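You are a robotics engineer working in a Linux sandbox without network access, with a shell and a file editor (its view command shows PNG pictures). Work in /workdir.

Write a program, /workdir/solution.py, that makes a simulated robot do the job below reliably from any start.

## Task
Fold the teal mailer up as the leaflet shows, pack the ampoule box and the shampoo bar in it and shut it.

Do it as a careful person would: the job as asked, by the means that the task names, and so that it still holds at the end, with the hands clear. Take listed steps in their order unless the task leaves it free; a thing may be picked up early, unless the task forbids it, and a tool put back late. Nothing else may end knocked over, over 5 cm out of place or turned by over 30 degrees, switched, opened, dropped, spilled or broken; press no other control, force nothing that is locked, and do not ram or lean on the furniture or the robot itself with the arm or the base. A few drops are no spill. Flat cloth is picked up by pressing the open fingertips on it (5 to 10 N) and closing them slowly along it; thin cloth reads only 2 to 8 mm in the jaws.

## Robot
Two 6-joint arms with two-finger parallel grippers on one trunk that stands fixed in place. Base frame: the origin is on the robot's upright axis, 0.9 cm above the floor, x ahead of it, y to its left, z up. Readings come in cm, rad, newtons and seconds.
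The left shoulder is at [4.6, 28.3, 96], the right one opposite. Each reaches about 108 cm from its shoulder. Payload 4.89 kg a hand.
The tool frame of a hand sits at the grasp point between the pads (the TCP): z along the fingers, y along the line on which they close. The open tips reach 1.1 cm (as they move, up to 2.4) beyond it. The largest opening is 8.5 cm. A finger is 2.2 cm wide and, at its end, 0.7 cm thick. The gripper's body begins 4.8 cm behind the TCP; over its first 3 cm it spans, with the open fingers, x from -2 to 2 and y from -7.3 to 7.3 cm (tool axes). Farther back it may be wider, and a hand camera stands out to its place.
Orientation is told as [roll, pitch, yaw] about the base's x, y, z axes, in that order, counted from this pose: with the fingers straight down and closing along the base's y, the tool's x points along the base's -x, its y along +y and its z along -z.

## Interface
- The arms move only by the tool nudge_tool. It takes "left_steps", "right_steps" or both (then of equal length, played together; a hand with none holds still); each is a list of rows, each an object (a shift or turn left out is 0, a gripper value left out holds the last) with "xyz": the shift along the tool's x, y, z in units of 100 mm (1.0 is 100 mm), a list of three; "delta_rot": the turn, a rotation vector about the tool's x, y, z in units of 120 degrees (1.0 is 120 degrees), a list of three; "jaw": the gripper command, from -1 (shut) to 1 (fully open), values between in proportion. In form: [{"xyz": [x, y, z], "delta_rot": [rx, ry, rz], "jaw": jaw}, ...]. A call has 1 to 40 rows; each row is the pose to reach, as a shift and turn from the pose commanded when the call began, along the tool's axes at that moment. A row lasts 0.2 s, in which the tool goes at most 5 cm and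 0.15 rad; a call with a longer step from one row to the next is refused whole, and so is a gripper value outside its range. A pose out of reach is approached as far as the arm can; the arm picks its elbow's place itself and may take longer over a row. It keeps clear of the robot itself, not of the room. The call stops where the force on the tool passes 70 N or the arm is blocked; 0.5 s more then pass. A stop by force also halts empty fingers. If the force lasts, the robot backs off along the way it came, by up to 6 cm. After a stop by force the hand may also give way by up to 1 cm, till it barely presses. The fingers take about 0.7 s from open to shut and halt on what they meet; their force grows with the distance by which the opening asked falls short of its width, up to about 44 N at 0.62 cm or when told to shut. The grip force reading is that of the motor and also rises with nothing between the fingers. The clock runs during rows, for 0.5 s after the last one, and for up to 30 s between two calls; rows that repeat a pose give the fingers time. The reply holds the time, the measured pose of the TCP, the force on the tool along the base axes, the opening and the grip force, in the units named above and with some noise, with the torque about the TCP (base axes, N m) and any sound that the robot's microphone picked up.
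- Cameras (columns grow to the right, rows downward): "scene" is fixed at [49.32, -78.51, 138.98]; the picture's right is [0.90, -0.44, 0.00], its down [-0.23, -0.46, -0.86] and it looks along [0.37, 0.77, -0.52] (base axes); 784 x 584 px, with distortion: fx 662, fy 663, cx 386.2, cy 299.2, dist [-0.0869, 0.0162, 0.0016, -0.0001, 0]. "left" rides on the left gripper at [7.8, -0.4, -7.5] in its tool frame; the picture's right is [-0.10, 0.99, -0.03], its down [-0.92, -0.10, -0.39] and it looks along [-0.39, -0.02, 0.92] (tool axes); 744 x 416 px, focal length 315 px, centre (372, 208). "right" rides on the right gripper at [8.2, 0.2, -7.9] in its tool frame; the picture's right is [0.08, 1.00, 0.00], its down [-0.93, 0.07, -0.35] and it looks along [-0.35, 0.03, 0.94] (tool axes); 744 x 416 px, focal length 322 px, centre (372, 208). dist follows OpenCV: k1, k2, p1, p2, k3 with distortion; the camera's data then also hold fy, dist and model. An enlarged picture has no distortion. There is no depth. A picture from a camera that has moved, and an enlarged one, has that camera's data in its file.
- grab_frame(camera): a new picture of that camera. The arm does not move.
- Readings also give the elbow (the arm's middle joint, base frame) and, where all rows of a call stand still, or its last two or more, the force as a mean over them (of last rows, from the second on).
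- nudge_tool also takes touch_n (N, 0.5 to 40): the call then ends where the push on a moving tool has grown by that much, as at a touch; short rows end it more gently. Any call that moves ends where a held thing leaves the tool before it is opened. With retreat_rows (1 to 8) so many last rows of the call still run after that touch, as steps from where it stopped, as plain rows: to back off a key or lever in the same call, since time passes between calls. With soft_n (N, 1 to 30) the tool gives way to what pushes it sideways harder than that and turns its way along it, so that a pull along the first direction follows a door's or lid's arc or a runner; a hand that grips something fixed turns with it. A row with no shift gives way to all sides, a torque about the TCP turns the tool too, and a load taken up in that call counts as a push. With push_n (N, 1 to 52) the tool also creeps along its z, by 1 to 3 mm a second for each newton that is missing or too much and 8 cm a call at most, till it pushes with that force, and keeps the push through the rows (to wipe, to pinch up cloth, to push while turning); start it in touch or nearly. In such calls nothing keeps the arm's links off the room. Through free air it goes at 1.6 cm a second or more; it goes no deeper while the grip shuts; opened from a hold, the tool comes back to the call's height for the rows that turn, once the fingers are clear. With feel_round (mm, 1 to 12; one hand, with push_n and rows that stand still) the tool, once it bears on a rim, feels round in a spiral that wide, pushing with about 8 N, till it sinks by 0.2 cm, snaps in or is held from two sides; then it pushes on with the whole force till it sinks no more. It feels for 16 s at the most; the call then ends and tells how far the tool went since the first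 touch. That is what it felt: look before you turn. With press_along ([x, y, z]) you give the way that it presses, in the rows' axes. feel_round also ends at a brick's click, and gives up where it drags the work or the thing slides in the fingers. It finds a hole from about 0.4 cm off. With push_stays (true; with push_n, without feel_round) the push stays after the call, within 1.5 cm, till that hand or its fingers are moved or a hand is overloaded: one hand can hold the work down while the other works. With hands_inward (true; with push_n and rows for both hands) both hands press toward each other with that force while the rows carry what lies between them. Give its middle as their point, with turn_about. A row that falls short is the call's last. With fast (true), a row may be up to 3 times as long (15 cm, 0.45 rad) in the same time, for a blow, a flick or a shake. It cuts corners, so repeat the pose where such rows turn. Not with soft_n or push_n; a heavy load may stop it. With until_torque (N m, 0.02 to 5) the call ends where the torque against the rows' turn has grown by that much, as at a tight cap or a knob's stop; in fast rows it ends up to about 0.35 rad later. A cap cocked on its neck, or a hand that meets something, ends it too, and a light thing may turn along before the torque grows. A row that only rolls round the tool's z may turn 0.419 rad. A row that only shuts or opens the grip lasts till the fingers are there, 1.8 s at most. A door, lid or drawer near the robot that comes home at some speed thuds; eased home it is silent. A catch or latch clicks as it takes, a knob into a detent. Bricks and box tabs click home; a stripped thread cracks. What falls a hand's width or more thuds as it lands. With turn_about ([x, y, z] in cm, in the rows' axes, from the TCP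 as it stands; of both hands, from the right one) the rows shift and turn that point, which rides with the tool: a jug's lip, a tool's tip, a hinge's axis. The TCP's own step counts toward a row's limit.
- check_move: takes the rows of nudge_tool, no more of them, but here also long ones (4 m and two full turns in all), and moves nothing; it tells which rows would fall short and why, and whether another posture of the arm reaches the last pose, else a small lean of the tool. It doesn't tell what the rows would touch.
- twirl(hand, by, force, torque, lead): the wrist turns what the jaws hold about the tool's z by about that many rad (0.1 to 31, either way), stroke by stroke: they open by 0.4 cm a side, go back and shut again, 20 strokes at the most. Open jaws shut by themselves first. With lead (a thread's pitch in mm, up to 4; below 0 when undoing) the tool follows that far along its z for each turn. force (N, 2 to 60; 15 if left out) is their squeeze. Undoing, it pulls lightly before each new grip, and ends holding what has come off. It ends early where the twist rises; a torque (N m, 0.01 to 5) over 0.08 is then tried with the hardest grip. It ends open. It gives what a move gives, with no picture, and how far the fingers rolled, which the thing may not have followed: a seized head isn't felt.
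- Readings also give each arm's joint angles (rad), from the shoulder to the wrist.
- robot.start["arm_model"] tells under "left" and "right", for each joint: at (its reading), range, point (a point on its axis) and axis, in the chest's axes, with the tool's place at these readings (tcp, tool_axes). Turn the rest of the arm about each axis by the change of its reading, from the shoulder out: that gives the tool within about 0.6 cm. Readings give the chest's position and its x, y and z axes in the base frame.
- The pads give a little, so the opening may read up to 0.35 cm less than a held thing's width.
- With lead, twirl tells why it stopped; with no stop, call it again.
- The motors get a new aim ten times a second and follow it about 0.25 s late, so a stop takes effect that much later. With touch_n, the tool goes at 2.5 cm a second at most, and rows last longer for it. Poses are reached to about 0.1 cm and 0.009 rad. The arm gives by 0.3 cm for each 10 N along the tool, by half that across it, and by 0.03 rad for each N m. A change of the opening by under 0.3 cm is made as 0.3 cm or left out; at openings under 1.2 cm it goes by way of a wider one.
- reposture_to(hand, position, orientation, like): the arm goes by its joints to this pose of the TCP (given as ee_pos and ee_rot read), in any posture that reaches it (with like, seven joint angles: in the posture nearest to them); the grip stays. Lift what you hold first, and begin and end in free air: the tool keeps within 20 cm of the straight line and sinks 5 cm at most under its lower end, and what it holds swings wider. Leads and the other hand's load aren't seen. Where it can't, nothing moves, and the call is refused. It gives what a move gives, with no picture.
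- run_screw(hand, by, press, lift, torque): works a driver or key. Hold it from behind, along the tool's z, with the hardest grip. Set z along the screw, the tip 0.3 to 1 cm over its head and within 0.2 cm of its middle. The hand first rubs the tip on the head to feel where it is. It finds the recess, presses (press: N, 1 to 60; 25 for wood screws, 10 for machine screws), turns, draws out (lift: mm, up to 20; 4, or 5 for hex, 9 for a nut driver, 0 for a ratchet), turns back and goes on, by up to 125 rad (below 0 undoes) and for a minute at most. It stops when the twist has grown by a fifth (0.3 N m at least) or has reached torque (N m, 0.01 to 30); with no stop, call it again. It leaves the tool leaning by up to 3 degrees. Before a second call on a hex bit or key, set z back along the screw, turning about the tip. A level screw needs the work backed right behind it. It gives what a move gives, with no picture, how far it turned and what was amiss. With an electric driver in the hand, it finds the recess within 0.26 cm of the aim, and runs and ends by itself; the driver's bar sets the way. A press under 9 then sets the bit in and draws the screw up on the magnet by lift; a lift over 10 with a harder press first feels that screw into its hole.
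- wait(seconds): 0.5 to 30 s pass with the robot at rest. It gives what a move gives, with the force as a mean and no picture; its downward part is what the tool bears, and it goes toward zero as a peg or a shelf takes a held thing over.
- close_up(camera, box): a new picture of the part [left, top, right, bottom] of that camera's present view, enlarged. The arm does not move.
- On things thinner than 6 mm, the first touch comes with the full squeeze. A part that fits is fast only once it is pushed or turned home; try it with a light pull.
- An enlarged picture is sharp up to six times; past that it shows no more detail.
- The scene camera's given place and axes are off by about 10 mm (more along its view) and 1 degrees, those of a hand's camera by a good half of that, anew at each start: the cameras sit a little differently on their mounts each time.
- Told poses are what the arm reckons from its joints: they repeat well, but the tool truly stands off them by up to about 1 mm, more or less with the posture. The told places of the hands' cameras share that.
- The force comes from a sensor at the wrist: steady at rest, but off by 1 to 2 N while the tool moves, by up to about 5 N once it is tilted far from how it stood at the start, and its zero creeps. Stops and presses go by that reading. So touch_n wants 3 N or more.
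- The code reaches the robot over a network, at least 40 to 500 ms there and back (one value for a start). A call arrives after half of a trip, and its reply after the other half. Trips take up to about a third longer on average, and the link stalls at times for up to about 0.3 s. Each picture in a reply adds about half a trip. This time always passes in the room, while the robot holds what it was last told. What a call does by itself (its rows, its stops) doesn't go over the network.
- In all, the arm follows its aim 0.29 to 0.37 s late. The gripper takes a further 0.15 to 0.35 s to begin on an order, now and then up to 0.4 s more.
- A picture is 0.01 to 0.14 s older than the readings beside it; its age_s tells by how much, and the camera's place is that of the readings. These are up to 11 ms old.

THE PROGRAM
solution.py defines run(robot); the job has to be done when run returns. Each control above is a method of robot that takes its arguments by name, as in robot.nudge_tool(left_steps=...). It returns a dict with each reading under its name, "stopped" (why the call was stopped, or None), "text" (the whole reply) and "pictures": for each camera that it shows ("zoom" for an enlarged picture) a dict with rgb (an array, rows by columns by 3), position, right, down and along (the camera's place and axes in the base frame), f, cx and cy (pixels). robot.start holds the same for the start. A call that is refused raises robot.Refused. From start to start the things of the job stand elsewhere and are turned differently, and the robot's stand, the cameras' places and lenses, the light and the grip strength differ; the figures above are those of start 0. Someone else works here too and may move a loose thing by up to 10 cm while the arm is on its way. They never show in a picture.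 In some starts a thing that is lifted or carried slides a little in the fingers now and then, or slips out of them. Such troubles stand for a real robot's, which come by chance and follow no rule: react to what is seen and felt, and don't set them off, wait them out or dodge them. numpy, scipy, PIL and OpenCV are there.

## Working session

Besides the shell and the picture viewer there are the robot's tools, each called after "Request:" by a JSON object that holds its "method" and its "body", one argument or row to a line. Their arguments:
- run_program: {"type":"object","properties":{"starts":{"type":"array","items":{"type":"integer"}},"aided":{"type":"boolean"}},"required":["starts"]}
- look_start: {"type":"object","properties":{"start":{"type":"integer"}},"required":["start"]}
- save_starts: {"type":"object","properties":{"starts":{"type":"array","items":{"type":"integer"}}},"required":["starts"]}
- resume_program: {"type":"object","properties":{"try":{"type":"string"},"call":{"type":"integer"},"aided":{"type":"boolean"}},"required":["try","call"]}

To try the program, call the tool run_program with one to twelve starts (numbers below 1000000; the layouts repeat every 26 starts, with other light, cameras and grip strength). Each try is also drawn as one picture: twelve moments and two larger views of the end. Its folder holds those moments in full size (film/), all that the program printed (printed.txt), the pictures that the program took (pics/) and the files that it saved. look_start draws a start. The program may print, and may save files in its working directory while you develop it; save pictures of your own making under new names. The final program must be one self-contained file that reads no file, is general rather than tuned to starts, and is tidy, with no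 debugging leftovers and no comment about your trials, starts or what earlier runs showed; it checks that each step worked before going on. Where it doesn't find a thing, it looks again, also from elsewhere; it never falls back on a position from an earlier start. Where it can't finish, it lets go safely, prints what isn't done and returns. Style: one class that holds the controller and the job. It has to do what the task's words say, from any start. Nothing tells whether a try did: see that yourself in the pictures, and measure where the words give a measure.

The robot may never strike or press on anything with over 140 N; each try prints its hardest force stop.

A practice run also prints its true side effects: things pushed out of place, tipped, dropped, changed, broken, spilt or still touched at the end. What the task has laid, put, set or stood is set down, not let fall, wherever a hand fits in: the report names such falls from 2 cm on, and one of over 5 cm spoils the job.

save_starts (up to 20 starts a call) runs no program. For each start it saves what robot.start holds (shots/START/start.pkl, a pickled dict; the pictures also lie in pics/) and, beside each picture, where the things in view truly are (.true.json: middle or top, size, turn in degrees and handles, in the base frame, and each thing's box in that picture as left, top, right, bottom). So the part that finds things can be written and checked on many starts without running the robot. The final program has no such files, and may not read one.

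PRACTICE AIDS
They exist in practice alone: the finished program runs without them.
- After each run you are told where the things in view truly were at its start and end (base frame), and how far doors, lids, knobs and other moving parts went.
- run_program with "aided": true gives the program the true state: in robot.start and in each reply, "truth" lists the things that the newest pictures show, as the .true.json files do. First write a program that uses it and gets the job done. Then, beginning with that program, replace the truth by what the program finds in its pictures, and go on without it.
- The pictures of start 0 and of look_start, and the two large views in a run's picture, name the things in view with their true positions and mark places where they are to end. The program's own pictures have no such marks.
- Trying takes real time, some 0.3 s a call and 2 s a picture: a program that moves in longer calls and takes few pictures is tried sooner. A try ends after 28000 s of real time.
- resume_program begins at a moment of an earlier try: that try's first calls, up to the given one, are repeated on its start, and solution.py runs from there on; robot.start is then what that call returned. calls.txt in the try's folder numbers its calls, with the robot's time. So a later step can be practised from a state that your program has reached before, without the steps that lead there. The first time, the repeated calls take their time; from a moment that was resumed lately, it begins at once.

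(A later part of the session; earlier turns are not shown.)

```bash
cd /workdir && cat src/i_run.py src/c_motion.py
```

```text
    # ------------------------------------------------------------ the whole job

    def steps(self):
        """The leaflet's steps in their order: what is done, the method, and its arguments."""
        walls = "back", "front"
        return [("find the flat mailer", self.survey),
                ("lift an ear as a handle", self.raise_handle),
                ("raise the front wall", self.raise_front),
                ("raise the back wall", self.raise_back),
                *[(f"turn in the {HAND[side]} {wall} ear", self.turn_ear, wall, side) for side in HAND for wall in walls],
                *[(f"square the {wall} wall", self.square_wall, wall, RIGHT) for wall in walls[::-1]],
                *[(f"fold and lock the {HAND[side]} side wall", self.fold_side, side) for side in (RIGHT, LEFT)],
                *[(f"fold the lid's {HAND[side]} wing", self.fold_wing, side) for side in HAND],
                ("crease the tuck flap", self.crease_flap, LEFT),
                *[(f"pack the {name}", self.pack, name) for name in GOODS],
                ("shut the lid", self.shut_lid, LEFT)]

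    def let_go(self):
        """Put back what is carried, release the card, and take both hands clear."""
        load = self.load
        with contextlib.suppress(*self.troubles):
            if load and self.read(load.side, "grasp_force") > 6:
                self.travel(load.side, pose(2 * Z) @ load.taken_at)
                self.set_down(load.side, [load.taken_at])
        self.load = None
        for side in sorted(HAND, key=lambda side: side == self.pressing) if self.base is not None else ():
            with contextlib.suppress(*self.troubles):
                if 0.1 < self.opening(side) < 2:
                    self.grip(side, 3.0)
                self.step_back(side)

    def perform(self, what, step, *arguments):
        """Try a step until its own check says that it has worked."""
        upset = False
        for attempt in range(ATTEMPTS):
            try:
                if upset and self.base is not None:
                    self.look(LEFT)
                upset = False
                if step(*arguments, attempt):
                    self.mark(what)
                    return True
                self.note("== NOT YET " + what)
            except self.troubles as trouble:
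                self.note("== TROUBLE " + what, 1)
                print(f"Trying to {what}: {trouble}")
                upset = True
                self.let_go()
        return False

    def do_job(self):
        steps = self.steps()
        while steps and self.perform(*steps[0]):
            del steps[0]
        self.let_go()
        print("Not done: " + "; ".join(what for what, *_ in steps) if steps else "The mailer is folded, packed and shut.")


def run(robot):
    MailerJob(robot).do_job()


class MailerJob:
    """The controller of both arms and the steps of the job."""

    def __init__(self, robot):
        self.robot = robot
        self.troubles = RuntimeError, robot.Refused
        self.reading = robot.start
        chest = np.array(robot.start["chest position"])
        self.chain = {s: arm_chain(robot.start["arm_model"][HAND[s]], chest) for s in HAND}
        self.aim = {s: self.tool(s) for s in HAND}
        self.rig = {s: np.linalg.inv(self.aim[s]) @ told_frame(robot.start["pictures"][HAND[s]]) for s in HAND}
        self.mount = {camera: np.eye(4) for camera in CAMERAS}
        self.wood = {camera: np.float32([-0.05, -0.2]) for camera in CAMERAS}
        self.size = np.array([19.0, 11.0, 7.0])
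        self.panels = blank_panels(*self.size)
        self.bench = None
        self.base = None
        self.folds = {}
        self.locked = {}
        self.clicks = 0
        self.clutter = np.zeros((0, 3))
        self.pressing = None
        self.load = None
        self.packed = {}

    # ------------------------------------------------------------ readings

    def read(self, side, name):
        return np.array(self.reading[f"{HAND[side]}_{name}"], float)

    def tool(self, side):
        axes = Rotation.from_euler("xyz", self.read(side, "ee_rot")).as_matrix() @ FINGERS_DOWN
        return pose(self.read(side, "ee_pos"), axes)

    def joints(self, side):
        return np.delete(self.read(side, "joint angles"), 2)

    def opening(self, side):
        return float(np.clip(self.read(side, "opening"), 0, FULL_OPENING))

    def homeward(self, side, point):
        """The level way from a point to an arm's shoulder."""
        return unit((self.chain[side]["point"][0] - point) * (1, 1, 0))

    def span(self, side, point):
        return np.linalg.norm((self.chain[side]["point"][0] - point)[:2])

    def reaches(self, side, poses, spare=0.0):
        """Whether an arm can take all these poses, with some reach to spare."""
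        return all(arm_inverse(self.chain[side], pose(-more * self.homeward(side, t[:3, 3])) @ t) is not None
                   for t in poses for more in {spare, 0.0})

    # ------------------------------------------------------------ motion

    def follow(self, side, poses, step=3.0, swing=8.0, opening=None, rest=0, **options):
        """Move through the poses in rows of at most `step` cm and `swing` degrees.

        Returns False where the move was stopped on the way.
        """
        path = [self.aim[side]]
        for goal in poses:
            last = path[-1]
            angle = np.degrees(np.linalg.norm(rotvec(last[:3, :3].T @ goal[:3, :3])))
            count = int(np.ceil(max(distance(goal, last) / step, angle / swing, 1e-6)))
            path += [blend(last, goal, (i + 1) / count) for i in range(count)]
        path = path[1:] + [path[-1]] * rest
        self.pressing = None if self.pressing == side else self.pressing
        for first in range(0, len(path), 40):
            part = path[first:first + 40]
            jaw = {} if opening is None else {"jaw": float(np.clip(2 * opening / FULL_OPENING - 1, -1, 1))}
            rows = [{"xyz": (shift[:3, 3] / 10).tolist(), "delta_rot": (np.degrees(rotvec(shift[:3, :3])) / 120).tolist(), **jaw}
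                    for shift in np.linalg.inv(self.aim[side]) @ np.array(part)]
            self.reading = self.robot.nudge_tool(**{HAND[side] + "_steps": rows}, **options)
            self.clicks += len(re.findall(r"heard:.*click", self.reading["text"]))
            stopped = self.reading["stopped"]
            exact = not (stopped or "push_n" in options or "out of reach" in self.reading["text"])
            self.aim[side] = part[-1] if exact else self.tool(side)
            if stopped and "left the tool" in stopped and not self.load:
                row = re.search(r"row (\d+)", stopped)
                done = first + (int(row.group(1)) if row else len(part)) - 1
                return self.follow(side, path[done:], step, swing, opening, **options)
            if stopped:
                return False
        return True

    def move(self, side, *poses, **options):
        if not self.follow(side, poses, **options) or distance(self.aim[side], poses[-1]) > 1:
            raise RuntimeError(f"the {HAND[side]} hand was stopped on its way")

    def work(self, side, *poses, **options):
        """Move through poses that are given in the mailer's frame."""
        self.move(side, *self.base @ np.array(poses), **options)

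    def shifted(self, side, shift):
        """A hand's pose, shifted along the mailer's axes."""
        return pose(self.base[:3, :3] @ shift) @ self.aim[side]

    def touch(self, side, shift, force=3.5):
        """Feel along the mailer's axes, and tell whether something was met."""
        return not self.follow(side, [self.shifted(side, shift)], step=0.07, touch_n=force)

    def grip(self, side, opening):
        self.follow(side, [], opening=opening, rest=1)
        return self.opening(side)

    def wait(self, seconds):
        self.reading = self.robot.wait(seconds=seconds)

    # ------------------------------------------------------------ ways through free air

    def obstacles(self, side):
        """Points on all that this hand has to keep clear of."""
        other = hand_points(self.aim[-side], self.opening(-side))
        return np.vstack([other, apply(self.base, self.card_points()), self.clutter])

    def clearance(self, tool, opening, points):
        near = points[np.linalg.norm(points - apply(tool, -12 * Z), axis=1) < 25]
        depth, _, height = hand_points(np.linalg.inv(self.bench) @ tool, opening).T
        gaps = [np.maximum(height, -depth), hand_gap(tool, opening, near)]
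        if self.load:
            place = tool @ self.load.place
            depth, _, height = apply(np.linalg.inv(self.bench), np.vstack(block_faces(place, self.load.size))).T
            gaps += [height, depth.mean(), block_gap(place, self.load.size, near)]
        return np.hstack(gaps).min(initial=9.0)

    def swing_path(self, side, start, goal):
        """Poses on a straight line, turning the way that the joints' ranges allow."""
        chain = self.chain[side]
        first, last = arm_inverse(chain, start), arm_inverse(chain, goal)
        if first is None or last is None:
            return None
        count = int(max(np.abs(last - first).max() / 0.2, distance(goal, start) / 3)) + 2
        path = [pose(blend(start, goal, share)[:3, 3], arm_forward(chain, first + share * (last - first))[0][:3, :3])
                for share in np.linspace(0, 1, count)[1:-1]]
        return path + [goal] if self.reaches(side, path) else None

    def ways_out(self, side, end, opening, points):
        """Free poses that a straight move links with this one, each with the room left on that move."""
        own = self.clearance(end, opening, points)
        ways = [(end, 0.0)]
        back, aside = self.base[:3, 0], side * self.base[:3, 1]
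        for way in map(unit, (Z, -end[:3, 2], aside + 0.3 * Z, Z - 0.2 * back, Z - back)):
            spare = 0.0
            for length in np.r_[1:12, 12:29:2]:
                place = pose(length * way) @ end
                if not self.reaches(side, [place]):
                    break
                room = self.clearance(place, opening, points)
                if room < min(own - 0.12, -0.12) and length > 1:
                    break
                spare = min(spare, room - min(own - 0.3 + 0.05 * length, ROOM))
                if length % 6 == 4 and room > min(own, ROOM):
                    ways.append((place, spare))
        return own, ways

    def travel(self, side, goal, opening=None):
        """Go through free air by the shortest way that keeps clear of things."""
        start, points = self.tool(side), self.obstacles(side)
        before = self.opening(side)
        after = before if opening is None else opening
        (room_first, firsts), (room_last, lasts) = (self.ways_out(side, start, before, points),
                                                    self.ways_out(side, goal, after, points))
        routes = sorted(itertools.product(firsts, lasts),
                        key=lambda route: path_length([start, route[0][0], route[1][0], goal]))
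        best, best_spare = None, -np.inf
        for (first, spare_first), (last, spare_last) in routes:
            spare = min(spare_first, spare_last, -ROOM * (first is start and self.pressing == side))
            path = self.swing_path(side, first, last) if spare > best_spare else None
            for tool in path or []:
                wanted = min(ROOM, room_first - 0.3 + 0.3 * path_length([start, tool]),
                             room_last - 0.3 + 0.3 * path_length([tool, goal]))
                room = self.clearance(tool, after, points)
                spare = min(spare, room - wanted + 3 * min(room - min(room_first, room_last, 0), 0))
                if spare <= best_spare:
                    break
            if path and spare > best_spare:
                best, best_spare = (first, path), spare
            if best_spare >= 0:
                break
        if best is None or best_spare < -ROOM:
            raise RuntimeError(f"the {HAND[side]} hand has no free way to {np.round(goal[:3, 3])}")
        self.note("travel %.1f %.0f" % (best_spare, path_length([start, best[0], *best[1], goal]))) if best_spare < 0 else 0
        self.aim[side] = start
        if best[0] is not start:
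            self.move(side, best[0], step=np.clip(2 * room_first, 1.5, 4.0))
        pause = [best[0]] * (5 if abs(after - before) > 1 else 0)
        ending = [blend(best[1][-1], goal, share) for share in sweep(0, 1, np.clip(2 * room_last, 1.2, 4.0) / (distance(best[1][-1], goal) + 0.01))]
        self.move(side, *pause, *best[1], *ending[1:], step=4.5 if best_spare > -0.5 else 2.0, swing=8.4, opening=opening)

    def approach(self, side, goal, opening=None):
        """Go to a pose in the mailer's frame, and follow the mailer if it has been moved meanwhile."""
        for _ in range(3):
            self.travel(side, self.base @ goal, opening)
            self.look(side)
            if distance(self.aim[side], self.base @ goal) < 0.8:
                return
        raise RuntimeError("the mailer doesn't stay where it was seen")

    def step_back(self, side):
        """Take a hand to its own side of the mailer, from where its camera overlooks it."""
        length, _, height = self.size
        for toward in (side * Y, unit(side * Y - X)):
            goal = self.base @ pose((length / 2 + 14) * toward + (-3, 0, height + 10), leaning(toward, 22))
            if self.reaches(side, [goal]):
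                break
        if distance(self.aim[side], goal) > 3:
            self.travel(side, goal)

    # ------------------------------------------------------------ the mailer's state

    def panel(self, name, folds=None):
        """Where a panel is in the mailer's frame, or where it would be with these folds."""
        return panel_poses(self.panels, np.eye(4), {**self.folds, **(folds or {})})[name]

    def card_points(self):
        poses = panel_poses(self.panels, np.eye(4), self.folds)
        return np.vstack([apply(poses[name], panel_points(outline, 0.9)) for name, (*_, outline) in self.panels.items()])

    def depth(self, points):
        """How far behind the bench's front edge the points lie."""
        return (points - self.bench[:3, 3]) @ self.bench[:3, 0]
```

```bash
cd /workdir && cat src/d_sight.py src/e_walls.py
```

```text
    # ------------------------------------------------------------ looking

    def view(self, camera, picture=None):
        """A camera's picture with its corrected place and with what the arms hide in it."""
        picture = picture or self.robot.grab_frame(camera=camera)["pictures"][camera]
        told = told_frame(picture)
        view = SimpleNamespace(camera=camera, told=told, frame=told @ self.mount[camera], lens=picture.get("dist"),
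                               focal=np.array([picture["f"], picture.get("fy", picture["f"])]),
                               centre=np.array([picture["cx"], picture["cy"]]) - 0.5, wood=self.wood[camera],
                               rgb=cv2.GaussianBlur(np.float32(picture["rgb"]), (3, 3), 0.6))
        view.hidden = np.zeros(view.rgb.shape[:2], np.float32)
        for side in HAND:
            self.hide_arm(view, side)
        view.tint = tint_of(cv2.blur(view.rgb, (3, 3))) - view.wood
        view.votes = np.float32(np.clip(10 * teal(view.tint), -1, 1) * (1 - view.hidden))[::2, ::2].copy()
        return view

    def hide_arm(self, view, side):
        eye, along, tool = view.frame[:3, 3], view.frame[:3, 2], self.tool(side)
        own = view.camera == HAND[side]
        for part in hand_parts(self.opening(side))[:14 if own else None]:
            points = apply(tool, part)
            points = points[(points - eye) @ along > 1]
            if len(points):
                paint(view.hidden, project(view, points), 8 if own else 4)
        for point in [] if own else arm_spine(self.chain[side], self.joints(side)):
            depth = (point - eye) @ along
            if depth > 8:
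                rim = point + 7 * np.c_[cosd(np.arange(0, 360, 30)), sind(np.arange(0, 360, 30))] @ tool_axes(point - eye, X).T[:2]
                paint(view.hidden, project(view, rim))

    def outlines(self, base, folds=None):
        poses = panel_poses(self.panels, base, {**self.folds, **(folds or {})})
        return [apply(poses[name], outline) for name, (*_, outline) in self.panels.items()]

    def cover(self, views, base, folds=None):
        return overlap(views, self.outlines(base, folds))

    def refine(self, views, folds=None, level=0.001, size=None, cameras=(), reaches=(2, 1.2, 0.6, 0.3, 0.3)):
        """Fit the mailer to the edges in the views, and tell what share of its edges is where it should be:
        of all of them, and of those of the panel that fits worst.

        Its place is always fitted; `folds`, `level` and `size` tell how far those may be off, and
        the mounts of the `cameras` are corrected along with it.
        """
        folds = folds or {}
        base, lengths, angles, mount = self.base, self.size, dict(self.folds), dict(self.mount)
        spread = np.r_[3, 3, level, 15, list(folds.values()), [size] * 3 * bool(size), [0.7] * 6 * len(cameras)]
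        counts, values, matches = rim_counts(self.panels), 0 * spread, []
        rims = functools.lru_cache(lambda lengths: rim_samples(blank_panels(*lengths), counts))

        def adopt(values):
            place, bends, growth, mounts = np.split(values, np.cumsum([4, len(folds), 3 * bool(size)]))
            self.base = base @ level_pose(*place)
            self.folds.update({name: angles.get(name, 0) + bend for name, bend in zip(folds, bends)})
            if size:
                self.size = lengths + growth
                self.panels = blank_panels(*self.size)
            self.mount.update({name: mount[name] @ small_pose(row) for name, row in zip(cameras, mounts.reshape(-1, 6))})
            for view in views:
                view.frame = view.told @ self.mount[view.camera]
            return panel_poses(self.panels, self.base, self.folds)

        def misses(values):
            poses = adopt(values)
            numbers, flat = rims(tuple(self.size))[:2]
            return np.concatenate([edge_misses(m, placed(poses, numbers[m.index], flat[m.index] + m.faces)) for m in matches])

        for reach in reaches:
            poses = adopt(values)
            matches = [m for view in views if (m := match_card(view, self.panels, poses, rims(tuple(self.size)), reach))]
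            if not matches:
                return 0.0, 0.0
            values, doubt = settle(misses, values, spread, reach / 2.5)
        self.doubt = dict(zip(["x", "y", "z", "heading", *folds], doubt))
        self.matches = matches
        numbers = np.concatenate([rims(tuple(self.size))[0][m.index] for m in matches])
        met = np.bincount(numbers, np.abs(misses(values)) < 0.18, len(self.panels))
        expected = sum(np.bincount(m.expected, minlength=len(self.panels)) for m in matches)
        return met.sum() / max(expected.sum(), 80), ((met + 8) / (expected + 8)).min()

    def search(self, views, bent):
        """Match the mailer's outline with the teal in the views, by its place and its folds, the `bent` ones above all."""
        def state(values):
            folds = dict(zip(self.folds, values[3:] + list(self.folds.values())))
            return self.base @ level_pose(*values[:2], 0, values[2]), {**folds, **self.locked}

        def score(values):
            return self.cover(views, *state(values)) - 0.15 * np.abs(values[3:]).sum()

        unbent = np.zeros(len(self.folds))
        places = [climb(lambda place: score(np.r_[place, unbent]), (x, y, 0), (3, 3, 12))
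                  for x, y in ((0, 0), (7, 0), (-7, 0), (0, 7), (0, -7))]
        place, _ = max(places, key=lambda pair: pair[1])
        undone = np.array([-bent.get(name, 0.0) for name in self.folds])
        start = max((np.r_[shift, share * undone] for shift in (0 * place, place) for share in (0, -0.5, 0.5, 1)), key=score)
        self.base, self.folds = state(climb(score, start, np.r_[1, 1, 4, unbent + 40], 4)[0])

    def look(self, side, bent=None):
        """Measure the mailer's place and folds; `bent` holds a guess for each crease that was just worked.

        If the cameras can't make it out, this hand looks from elsewhere.
        """
        bent = bent or {}
        base, folds = self.base, {**self.folds, **bent}
        for around in (None, 0, 60 * side):
            if around is not None:
                self.aim_camera(side, apply(base, 4 * Z), 38, around)
            views, fits = [self.view(camera) for camera in CAMERAS], []
            for doubt in (3, 10):
                self.base, self.folds = base, dict(folds)
                if fits:
                    self.search(views, bent)
                share, worst = self.refine(views, {name: 25 if name in bent else doubt for name in folds if name not in self.locked})
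                left_over = max(stray(view, self.outlines(self.base)) for view in views)
                self.note("look %.2f %.2f %.2f" % (share - left_over, worst, left_over))
                if share > 0.7 and worst > 0.45 and left_over < 0.04:
                    return views
                fits.append((share - left_over - 0.03 * len(fits), self.base, self.folds))
            share, self.base, self.folds = max(fits, key=lambda fit: fit[0])
            if share > 0.5:
                return views
            self.base, self.folds = base, dict(folds)
        raise RuntimeError("the mailer can't be made out")

    def find_blank(self, views):
        """Search the views for the flat blank, knowing nothing of its place."""
        def cover(place):
            return self.cover(views, level_pose(*place))

        spots = [on_level(view, 2 * pixel, level) for view in views for pixel in blobs(view.votes > 0, 2)
                 for level in range(55, 96, 8)]
        found = [climb(cover, max((np.r_[spot - 6 * turn(Z, heading) @ X, heading] for spot in spots), key=cover), (4, 4, 2, 10), 4)
                 for heading in range(0, 360, 20) if spots]
        size, mount = self.size, self.mount
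        for place, _ in sorted(found, key=lambda pair: -pair[1])[:4]:
            self.base, self.mount = level_pose(*place), dict(mount)
            if self.refine(views, level=3, size=1, cameras=CAMERAS, reaches=(3, 2, 1.2, 0.6, 0.3))[0] > 0.65:
                return True
            self.base, self.size, self.panels, self.mount = None, size, blank_panels(*size), mount
        return False

    def under_blank(self, points):
        return first_face(self.panels, panel_poses(self.panels, self.base, {}), apply(self.base, 900 * Z), points) >= 0

    def learn_wood(self, views):
        """Take each camera's colour cast from the bench around the flat blank."""
        _, flat, _, outward = rim_samples(self.panels, rim_counts(self.panels))
        around = apply(self.base, (flat + 1.5 * outward)[flat[:, 0] > 0])
        around = around[~self.under_blank(around)]
        for camera in CAMERAS:
            tints = [sample(view.tint, pixels)[sample(view.votes, pixels / 2) == -1] + view.wood
                     for view in views if view.camera == camera for pixels in [project(view, around)]]
            if sum(map(len, tints)) > 40:
                self.wood[camera] = np.median(np.vstack(tints), axis=0)
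        for view in views:
            view.tint, view.wood = view.tint + view.wood - self.wood[view.camera], self.wood[view.camera]

    def map_bench(self, views):
        """Find the bench's front edge, and how high things may stand wherever no view shows bare wood."""
        grid = np.mgrid[-40:45, -75:50]
        cells = np.c_[grid.reshape(2, -1).T, np.zeros(grid[0].size)] + apply(self.base, -CARD / 2 * Z)
        beside = ~self.under_blank(cells)
        woods = [bare_wood(view) for view in views]

        def count(images, points):
            return sum(sample(image, project(view, points)) for view, image in zip(views, images))

        seen = count([1 - view.hidden for view in views], cells)
        self.bench = dividing_line(cells[beside], ((count(woods, cells) - 0.6 * seen) / np.maximum(seen, 2))[beside])
        for (view, wood), (*_, outline) in itertools.product(zip(views, woods), self.panels.values()):
            corners = ahead_of(view, apply(self.base, outline))
            if len(corners):
                paint(wood, project(view, corners), 5)
        taken = beside & (self.depth(cells) > 2) & (seen > 0.5) & (count(woods, cells) < 0.51 * seen)
        solid = np.cumprod([taken] + [count(woods, cells + height * Z) < 0.5 for height in range(1, 25)], axis=0)
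        self.clutter = hull_points(np.uint8(solid.sum(axis=0)).reshape(grid.shape[1:])) + cells[0]

    def aim_camera(self, side, target, range_, around=0):
        """Aim a hand's camera at a point, from the arm's side turned by `around`."""
        homeward = self.homeward(side, target)
        for lean in range(0, 60, 10):
            axes = tool_axes(-cosd(lean) * Z - sind(lean) * homeward, turn(Z, around) @ homeward)
            goal = pose(target - axes @ apply(self.rig[side], (0, -0.15 * range_, range_)), axes)
            if self.reaches(side, [goal], 2) and self.clearance(goal, FULL_OPENING, self.obstacles(side)) > ROOM:
                return self.travel(side, goal, opening=FULL_OPENING)

    def view_from(self, side, target, range_, around=0):
        self.aim_camera(side, target, range_, around)
        return self.view(HAND[side])

    def park(self, side):
        """Take a hand well to its own side of the mailer."""
        across = side * max(side * self.base[1, 3] + 40, 25)
        self.travel(side, pose((50, across, self.base[2, 3] + 24), FINGERS_DOWN))

    def assume_level(self):
        """Until the bench is mapped, take it to reach everywhere at the blank's height."""
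        self.bench = pose((self.base[2, 3] - CARD / 2) * Z)

    def feel_level(self):
        """Touch the flat blank to learn the height of the bench."""
        above = tip_pose(apply(self.base, (0, 3, 1.2)), FINGERS_DOWN)
        self.travel(LEFT, pose(3 * Z) @ above, opening=0.0)
        self.move(LEFT, above, step=1.0)
        if not self.touch(LEFT, -3 * Z):
            raise RuntimeError("the blank wasn't felt where it was seen")
        self.base[2, 3] = self.aim[LEFT][2, 3] - TIP + TOUCH_OVERRUN - CARD / 2
        self.move(LEFT, self.shifted(LEFT, 8 * Z))

    def survey(self, attempt):
        """Find and measure the blank, calibrate the cameras on it and map the bench."""
        self.mount = {camera: np.eye(4) for camera in CAMERAS}
        for side in (RIGHT, LEFT) if attempt else ():
            self.move(side, pose((60, side * (20 + 12 * attempt), 115), leaning(-X, 5 * attempt)), opening=FULL_OPENING)
        if not self.find_blank([self.view(camera) for camera in CAMERAS]):
            return False
        self.assume_level()
        middle = apply(self.base, 4 * X)
        self.park(RIGHT)
        views = [self.view_from(LEFT, middle, *place) for place in ((36, -75), (42, 0), (28, 75))]
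        if self.refine(views, level=2, size=0.5, cameras=["left"])[0] < 0.65:
            return False
        self.assume_level()
        self.feel_level()
        views.append(self.view("left"))
        self.park(LEFT)
        views.append(self.view("scene"))
        views += [self.view_from(RIGHT, middle, *place) for place in ((36, 75), (42, 0), (28, -75))]
        share, _ = self.refine(views, size=0.5, cameras=CAMERAS, reaches=(3, 2, 1.2, 0.6, 0.3, 0.2))
        self.note("calibrated %.2f" % share)
        views += [self.view_from(RIGHT, middle - 36 * Y, 36, 0), self.view("scene")]
        self.learn_wood(views)
        self.map_bench(views)
        return share > 0.65

    # ------------------------------------------------------------ holding and moving the mailer

    def bear_on(self, side, goal, opening):
        """Press a hand's finger tips down on the mailer and leave them there."""
        if self.pressing == side and distance(self.tool(side), self.base @ goal) < 1.5:
            return
        self.step_back(-side)
        self.approach(side, pose(2 * Z) @ goal, opening)
        self.work(side, pose(0.3 * Z) @ goal, step=0.6)
        self.follow(side, [], rest=10, push_n=35, push_stays=True, press_along=(-goal[2, :3]).tolist())
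        self.pressing = side
        self.look(-side)
        if self.read(side, "force")[2] < 15 or distance(self.tool(side), self.base @ goal) > 1.5:
            raise RuntimeError(f"the {HAND[side]} hand doesn't hold the mailer down")

    def pinch(self, side, before, hold, opening):
        """Take a panel between the fingers."""
        self.approach(side, before, opening)
        self.work(side, before, hold, step=1.5)
        if not 0.1 < self.grip(side, 0.0) < 0.7:
            raise RuntimeError("the card isn't between the fingers")

    def lies_flat(self):
        return max(self.folds.get(HANDLE, 0), self.folds.get("front", 0)) < 40

    def handles(self):
        """The grips from above by which the mailer can be slid; a flat blank can only be pressed on."""
        length, width, height = self.size
        if self.lies_flat():
            return [(side, holding_pose(width / 2 - 2, 0, self.homeward(side, self.base[:3, 3]) @ self.base[:3, :3], 20, 7.0))
                    for side in HAND]
        if self.folds.get("front", 0) > 60:
            return [(side, self.panel("front") @ tip_pose(np.array([3.4 - width / 2 - height, 3.0 * side, 0]), tool_axes(X, side * Y)))
                    for side in HAND]
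        tip = np.array([width / 2 + 3.0, length / 2 + 1.6, 0])
        return [(LEFT, self.panel(HANDLE) @ tip_pose(tip, tool_axes(0.35 * X - Y, -X)))]

    def arrange(self, needs, inside=(), outside=(), avoid=()):
        """Slide the mailer, if need be, to the nearest free place that suits the next step; False if there is none.

        There each hand reaches the poses that it `needs`; the points `inside` lie on the bench
        and those `outside` beyond its edge, and the mailer is clear of those to `avoid`.
        """
        card, clutter = self.card_points()[::2], cKDTree(self.clutter)
        inside, outside = np.vstack([(-4, 0, 0), (0, 5, 0), (0, -5, 0), *inside]), np.reshape(outside, (-1, 3))
        hands = np.vstack([hand_points(t, 4.0)[::5] for poses in needs.values() for t in poses])

        def free(base, points, room):
            return np.isinf(clutter.query(apply(base, points), distance_upper_bound=room)[0]).all()

        def suits(base, spare):
            return ((self.depth(apply(base, inside)) > spare / 2).all() and (self.depth(apply(base, outside)) < -spare / 2).all()
                    and all(self.reaches(side, base @ np.array(poses), 1 + spare) for side, poses in needs.items())
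                    and free(base, card, 1 + spare) and free(base, hands, 1 + spare)
                    and all(np.linalg.norm(apply(base, card) - point, axis=1).min() > 6 + spare for point in avoid))

        if suits(self.base, 0.0):
            return True
        room = min(1.5, clutter.query(apply(self.base, card))[0].min() - 0.3)
        shifts = np.mgrid[-22:16, -40:40:2, -70:71:5].reshape(3, -1).T
        shifts = shifts[shifts[:, 2] == 0] if self.lies_flat() else shifts
        effort = np.linalg.norm(shifts * (1, 1, 0.3), axis=1)
        for number in np.argsort(np.r_[effort, effort + 8]):
            (x, y, angle), spare = shifts[number % len(shifts)], 4.0 if number < len(shifts) else 1.5
            goal = pose(self.bench[:3, :3] @ (x, y, 0)) @ self.base @ level_pose(0, 0, 0, angle)
            if suits(goal, spare):
                way = np.array([blend(self.base, goal, share) for share in np.linspace(0, 1, 9)])
                for side, hold in self.handles():
                    if self.reaches(side, [*way @ hold, *way @ backed(hold, 7)]) and all(free(base, card, room) for base in way):
                        self.note("carry %d %d %d" % (x, y, angle))
                        self.step_back(-side)
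                        (self.drag if self.lies_flat() else self.carry)(side, hold, goal)
                        self.step_back(side)
                        self.look(side)
                        return True
        return False

    def drag(self, side, hold, goal):
        self.approach(side, pose(2 * Z) @ hold, 7.0)
        self.work(side, pose(0.1 * Z) @ hold, step=0.6)
        push = dict(push_n=6, press_along=(-hold[2, :3]).tolist())
        self.follow(side, [], rest=5, **push)
        self.follow(side, [pose((goal - self.base)[:3, 3]) @ self.aim[side]], step=0.8, **push)
        self.base = goal
        self.work(side, pose(7 * Z) @ hold)

    def carry(self, side, hold, goal):
        self.pinch(side, backed(hold, 7), hold, 3.0)
        start, self.base = self.base, goal
        if side * (goal - start)[1, 3] < 0:
            self.step_back(-side)
        self.move(side, *[pose(0.1 * Z) @ blend(start, goal, share) @ hold for share in np.linspace(0, 1, 9)], goal @ hold,
                  step=1.5, swing=5)
        self.grip(side, 3.0)
        self.work(side, backed(hold, 7))

    def prepare(self, side, poses, hold, opening, inside=(), outside=()):
        """Put the mailer where this hand can take the poses, and hold it down with the other one."""
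        tips = [apply(hold, (0, way * (opening / 2 + 1), TIP)) - 1.5 * side * Y for way in (-1, 1)]
        if not self.arrange({side: poses, -side: [hold, pose(6 * Z) @ hold]}, [*tips, *inside], outside):
            raise RuntimeError(NO_PLACE)
        self.bear_on(-side, hold, opening)

    def strip_hold(self, side):
        """The pose and the opening for holding the mailer by a flat side strip."""
        length, _, height = self.size
        return holding_pose(0, side * (length / 2 + height - 1.2), side * Y, 35, 6.5), 6.5

    def bottom_hold(self, side):
        return holding_pose(-0.4, side * (self.size[0] / 2 - 3.9), side * Y, 8, 0.0), 0.0

    def rim_hold(self, side):
        length, _, height = self.size
        axes = leaning(side * Y, 30)
        return tip_pose((-1.7, side * (length / 2 + 0.1), height + 0.1) + 0.45 * axes[:, 0], axes, 4.0), 4.0

    # ------------------------------------------------------------ lifting flat panels

    def edge_pose(self, name, edge):
        """The shut finger tips on the bench, a little outside an edge of the flat card."""
        outward = self.panels[name][2]
        return tip_pose(edge + outward * (PAD_HALF_WIDTH + 0.8) - CARD / 2 * Z, leaning(outward, 0))

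    def lift_edge(self, side, name, edge, radius, force, angle):
        """Press the fingers' flank against a flat panel's edge and lift it by friction."""
        outward, beside = self.panels[name][2], self.edge_pose(name, edge)
        self.travel(side, self.base @ pose(2 * Z) @ beside, opening=0.0)
        self.work(side, pose(0.4 * Z) @ beside, step=0.8)
        self.touch(side, -0.7 * Z)
        self.move(side, self.shifted(side, 0.06 * Z))
        if not self.touch(side, -1.8 * outward):
            raise RuntimeError("the card's edge wasn't felt")
        self.note("edge %s" % ((np.linalg.inv(self.base) @ self.aim[side] - beside)[:3, 3] + 0.8 * outward).round(2))
        self.move(side, self.shifted(side, -outward * force / 40), step=0.3)
        self.follow(side, [], rest=4, push_n=force, press_along=[-1, 0, 0])
        arc = [self.shifted(side, radius * (sind(a) * Z + (cosd(a) - 1) * outward)) for a in sweep(0, angle, 3)]
        self.follow(side, arc, push_n=force, press_along=[-1, 0, 0])
        self.note("lifted")

    def flank_pose(self, name, edge, folds, overlap, lean, floor=0.05):
        """The shut fingers' flank under the edge of a panel that stands at these folds."""
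        way, place = self.panels[name][2], self.panel(name, folds)
        rim, normal = apply(place, edge - CARD / 2 * Z), place[:3, 2]
        for lean in sweep(lean, 0, 2):
            axes = leaning(way, lean)
            corner = rim + overlap * (axes[:, 2] if axes[:, 2] @ normal < 0 else -place[:3, :3] @ way)
            if corner[2] - 2 * PAD_HALF_WIDTH * sind(lean) > floor:
                break
        return tip_pose(corner + axes[:, 0] * PAD_HALF_WIDTH, axes)

    def push_through(self, side, entry, path, seconds, back):
        """Push along a path, stay at its end while the crease gives, and return over the last `back` poses."""
        self.travel(side, self.base @ entry[0], opening=0.0)
        self.work(side, *entry, *path, step=1.5)
        self.wait(seconds)
        self.note("pushed")
        self.work(side, *path[:-back - 1:-1], step=2.5)

    # ------------------------------------------------------------ the front and back walls

    def raise_handle(self, attempt):
        """Bend up the left back ear, as a handle for the flat blank and for the back wall."""
        length, width, _ = self.size
        edge = np.array([width / 2 + 2.4, length / 2 - 0.28 + 0.45 * width, 0])
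        homeward = self.homeward(RIGHT, self.base[:3, 3]) @ self.base[:3, :3]
        holds = [holding_pose(x, 3 - length / 2, homeward, lean, 6.0) for x, lean in ((1.5, 25), (0, 35), (-2, 43))]
        needs = {LEFT: [self.edge_pose(HANDLE, edge + 3 * Y)], RIGHT: holds[-1:]}
        if not all(self.reaches(side, self.base @ np.array(poses), 0.5) for side, poses in needs.items()) and not self.arrange(needs):
            raise RuntimeError(NO_PLACE)
        self.bear_on(RIGHT, next((hold for hold in holds if self.reaches(RIGHT, [self.base @ hold], 2)), holds[-1]), 6.0)
        if self.folds.get(HANDLE, 0) < 12:
            self.lift_edge(LEFT, HANDLE, edge, 0.45 * width, 12 + 3 * attempt, 55)
            self.move(LEFT, self.shifted(LEFT, 3.5 * Y + 2 * Z))
            self.look(LEFT, {HANDLE: 25})
        if self.folds[HANDLE] > 12:
            path = [self.flank_pose(HANDLE, edge, {HANDLE: fold}, np.interp(fold, (12, 40), (0.6, 1.2)), np.interp(fold, (60, 130), (30, 10)))
                    for fold in sweep(self.folds[HANDLE] - 2, 118 + 8 * attempt, 6)]
            if not self.reaches(LEFT, [self.base @ path[0]], 4):
                path = [t @ turn_about(TIP * Z, X, -20) for t in path]
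            self.push_through(LEFT, [pose(2 * Y + 3 * Z) @ path[0], pose(1.5 * Y) @ path[0]], path, 1.5, 12)
            self.move(LEFT, self.shifted(LEFT, 3 * Y + 2 * Z))
            self.step_back(LEFT)
            self.look(LEFT, {HANDLE: 62})
        return self.folds[HANDLE] > 45

    def raise_front(self, attempt):
        """Let the front wall overhang the bench, and push it up from below and far over."""
        length, width, height = self.size
        edge, start = np.array([-width / 2 - height, 2.2 - length / 2, 0]), self.folds.get("front", 0)
        path = [self.flank_pose("front", edge, {"front": fold}, 1.2, np.interp(fold, (30, 130), (40, 10)), -np.inf)
                for fold in sweep(start - 3, 149 + 3 * attempt, 6)]
        self.prepare(LEFT, path[::5], holding_pose(width / 2 - 1.4, 1.6 - length / 2, -Y, 38, 0.0), 0.0,
                     outside=[edge + 1.5 * X + y * Y for y in (-1, 1) if start < 30])
        self.push_through(LEFT, [pose(3 * Z - 3 * X) @ path[0], pose(-2 * X) @ path[0]], path, 8, 13)
        self.step_back(LEFT)
        self.step_back(RIGHT)
        self.look(LEFT, {"front": 86, ("front ear", LEFT): -8, ("front ear", RIGHT): -8})
        return 78 < self.folds["front"] < 100

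    def raise_back(self, attempt):
        """Take the handle with a slanting grip that keeps clear of the lid's wing, and turn the back wall far over."""
        length, width, height = self.size
        if self.folds.get("back", 0) < 25 and self.folds[HANDLE] < 40 and not self.raise_handle(attempt):
            return False
        start, ear, end = self.folds.get("back", 0), self.folds[HANDLE], 148 + 3 * attempt
        hold = tip_pose(np.array([width / 2 + 2.3, length / 2 - 0.33 + min(height - 5.1, 0.45 * width - 2.9), 0]), tool_axes(-X - Y, Y - X))

        def steered(*angles):
            return [self.panel(HANDLE, {"back": fold, HANDLE: np.interp(fold, (30, 90, 130, 152), (ear, 0, 0, -21))}) @ hold
                    for fold in sweep(*angles, 5)]

        before, release = self.panel(HANDLE) @ pose(5.5 * Y) @ hold, backed(steered(87, 87)[0], 8)
        if not self.arrange({LEFT: [before, *steered(start, end)[::3], release]}, inside=[(-width / 2, 3, 0)]):
            raise RuntimeError(NO_PLACE)
        self.step_back(RIGHT)
        self.pinch(LEFT, before, self.panel(HANDLE) @ hold, 2.0)
        self.work(LEFT, *steered(start, end))
        self.wait(8)
        self.note("over")
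        self.work(LEFT, *steered(end, 87))
        self.folds.update({"back": 84, HANDLE: 0, ("back ear", RIGHT): 0, "lid": 0, "flap": 0})
        self.grip(LEFT, 4.0)
        self.work(LEFT, release)
        self.step_back(LEFT)
        self.look(LEFT, {"back": 84, HANDLE: 0, ("back ear", RIGHT): 0})
        return 70 < self.folds["back"] < 100

    # ------------------------------------------------------------ the ears

    def ear_push_pose(self, wall, side, fold, gap=0.0):
        length, width, _ = self.size
        end = -1 if wall == "front" else 1
        run, normal = np.array([-end * sind(fold), side * cosd(fold), 0]), np.array([end * cosd(fold), side * sind(fold), 0])
        if wall == "front":
            lever, axes = 0.45 * width - 1.7, tool_axes(-Z - 0.55 * side * Y - 0.12 * normal, -X)
        else:
            lever, axes = 0.45 * width - 1.2, leaning(normal if fold > 90 else side * Y, np.interp(fold, (90, 155), (40, 20)))
        point = (end * width / 2, side * (length / 2 - 0.33), 1.3) + lever * run
        return pushing_pose(point + normal * (CARD / 2 + gap), normal, axes)

    def turn_ear(self, wall, side, attempt):
        """Push an ear almost flat against its wall, so that it springs back to a right angle."""
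        ear = wall + " ear", side
        first = self.ear_push_pose(wall, side, self.folds[ear], 1.2)
        path = [self.ear_push_pose(wall, side, fold) for fold in sweep(self.folds[ear], 162 + 3 * attempt, 8)]
        entry = [pose(8 * Z + 5 * side * Y) @ first, pose(2 * side * Y) @ first, first]
        self.prepare(side, entry + path[::-4], *self.strip_hold(-side))
        self.push_through(side, entry, path, 5, 10)
        self.move(side, self.shifted(side, 4 * side * Y), self.shifted(side, 8 * side * Y + 6 * Z))
        self.look(side, {ear: 90, wall: self.folds[wall]})
        return self.folds[ear] > 78

    def square_wall(self, wall, side, attempt):
        """Push a wall that leans outward a little past upright."""
        length, width, height = self.size
        if self.folds[wall] > 85:
            return True
        if wall == "front":
            name, spot, axes = wall, (2.2 - width / 2 - height, side * (length / 2 - 1.6)), tool_axes(0.45 * X - 0.84 * side * Y - Z, -X)
        else:
            name, spot, axes = ("wing", side), (1.1 * width + height, side * (length / 2 + height - 3.6)), leaning(side * Y, 55)
        places = [self.panel(name, {wall: fold}) for fold in sweep(self.folds[wall] - 13, 95 + 2 * attempt, 5)]
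        path = [pushing_pose(apply(place, (*spot, -CARD / 2)), -place[:3, 2], axes) for place in places]
        beside = pose(6 * side * Y + 2 * Z) @ path[0]
        self.prepare(side, [beside, path[0], path[-1]], *self.strip_hold(-side))
        self.push_through(side, [beside], path, 3, len(path))
        self.work(side, beside)
        self.look(side, {wall: 85})
        return self.folds[wall] > 82 - 2 * attempt
```

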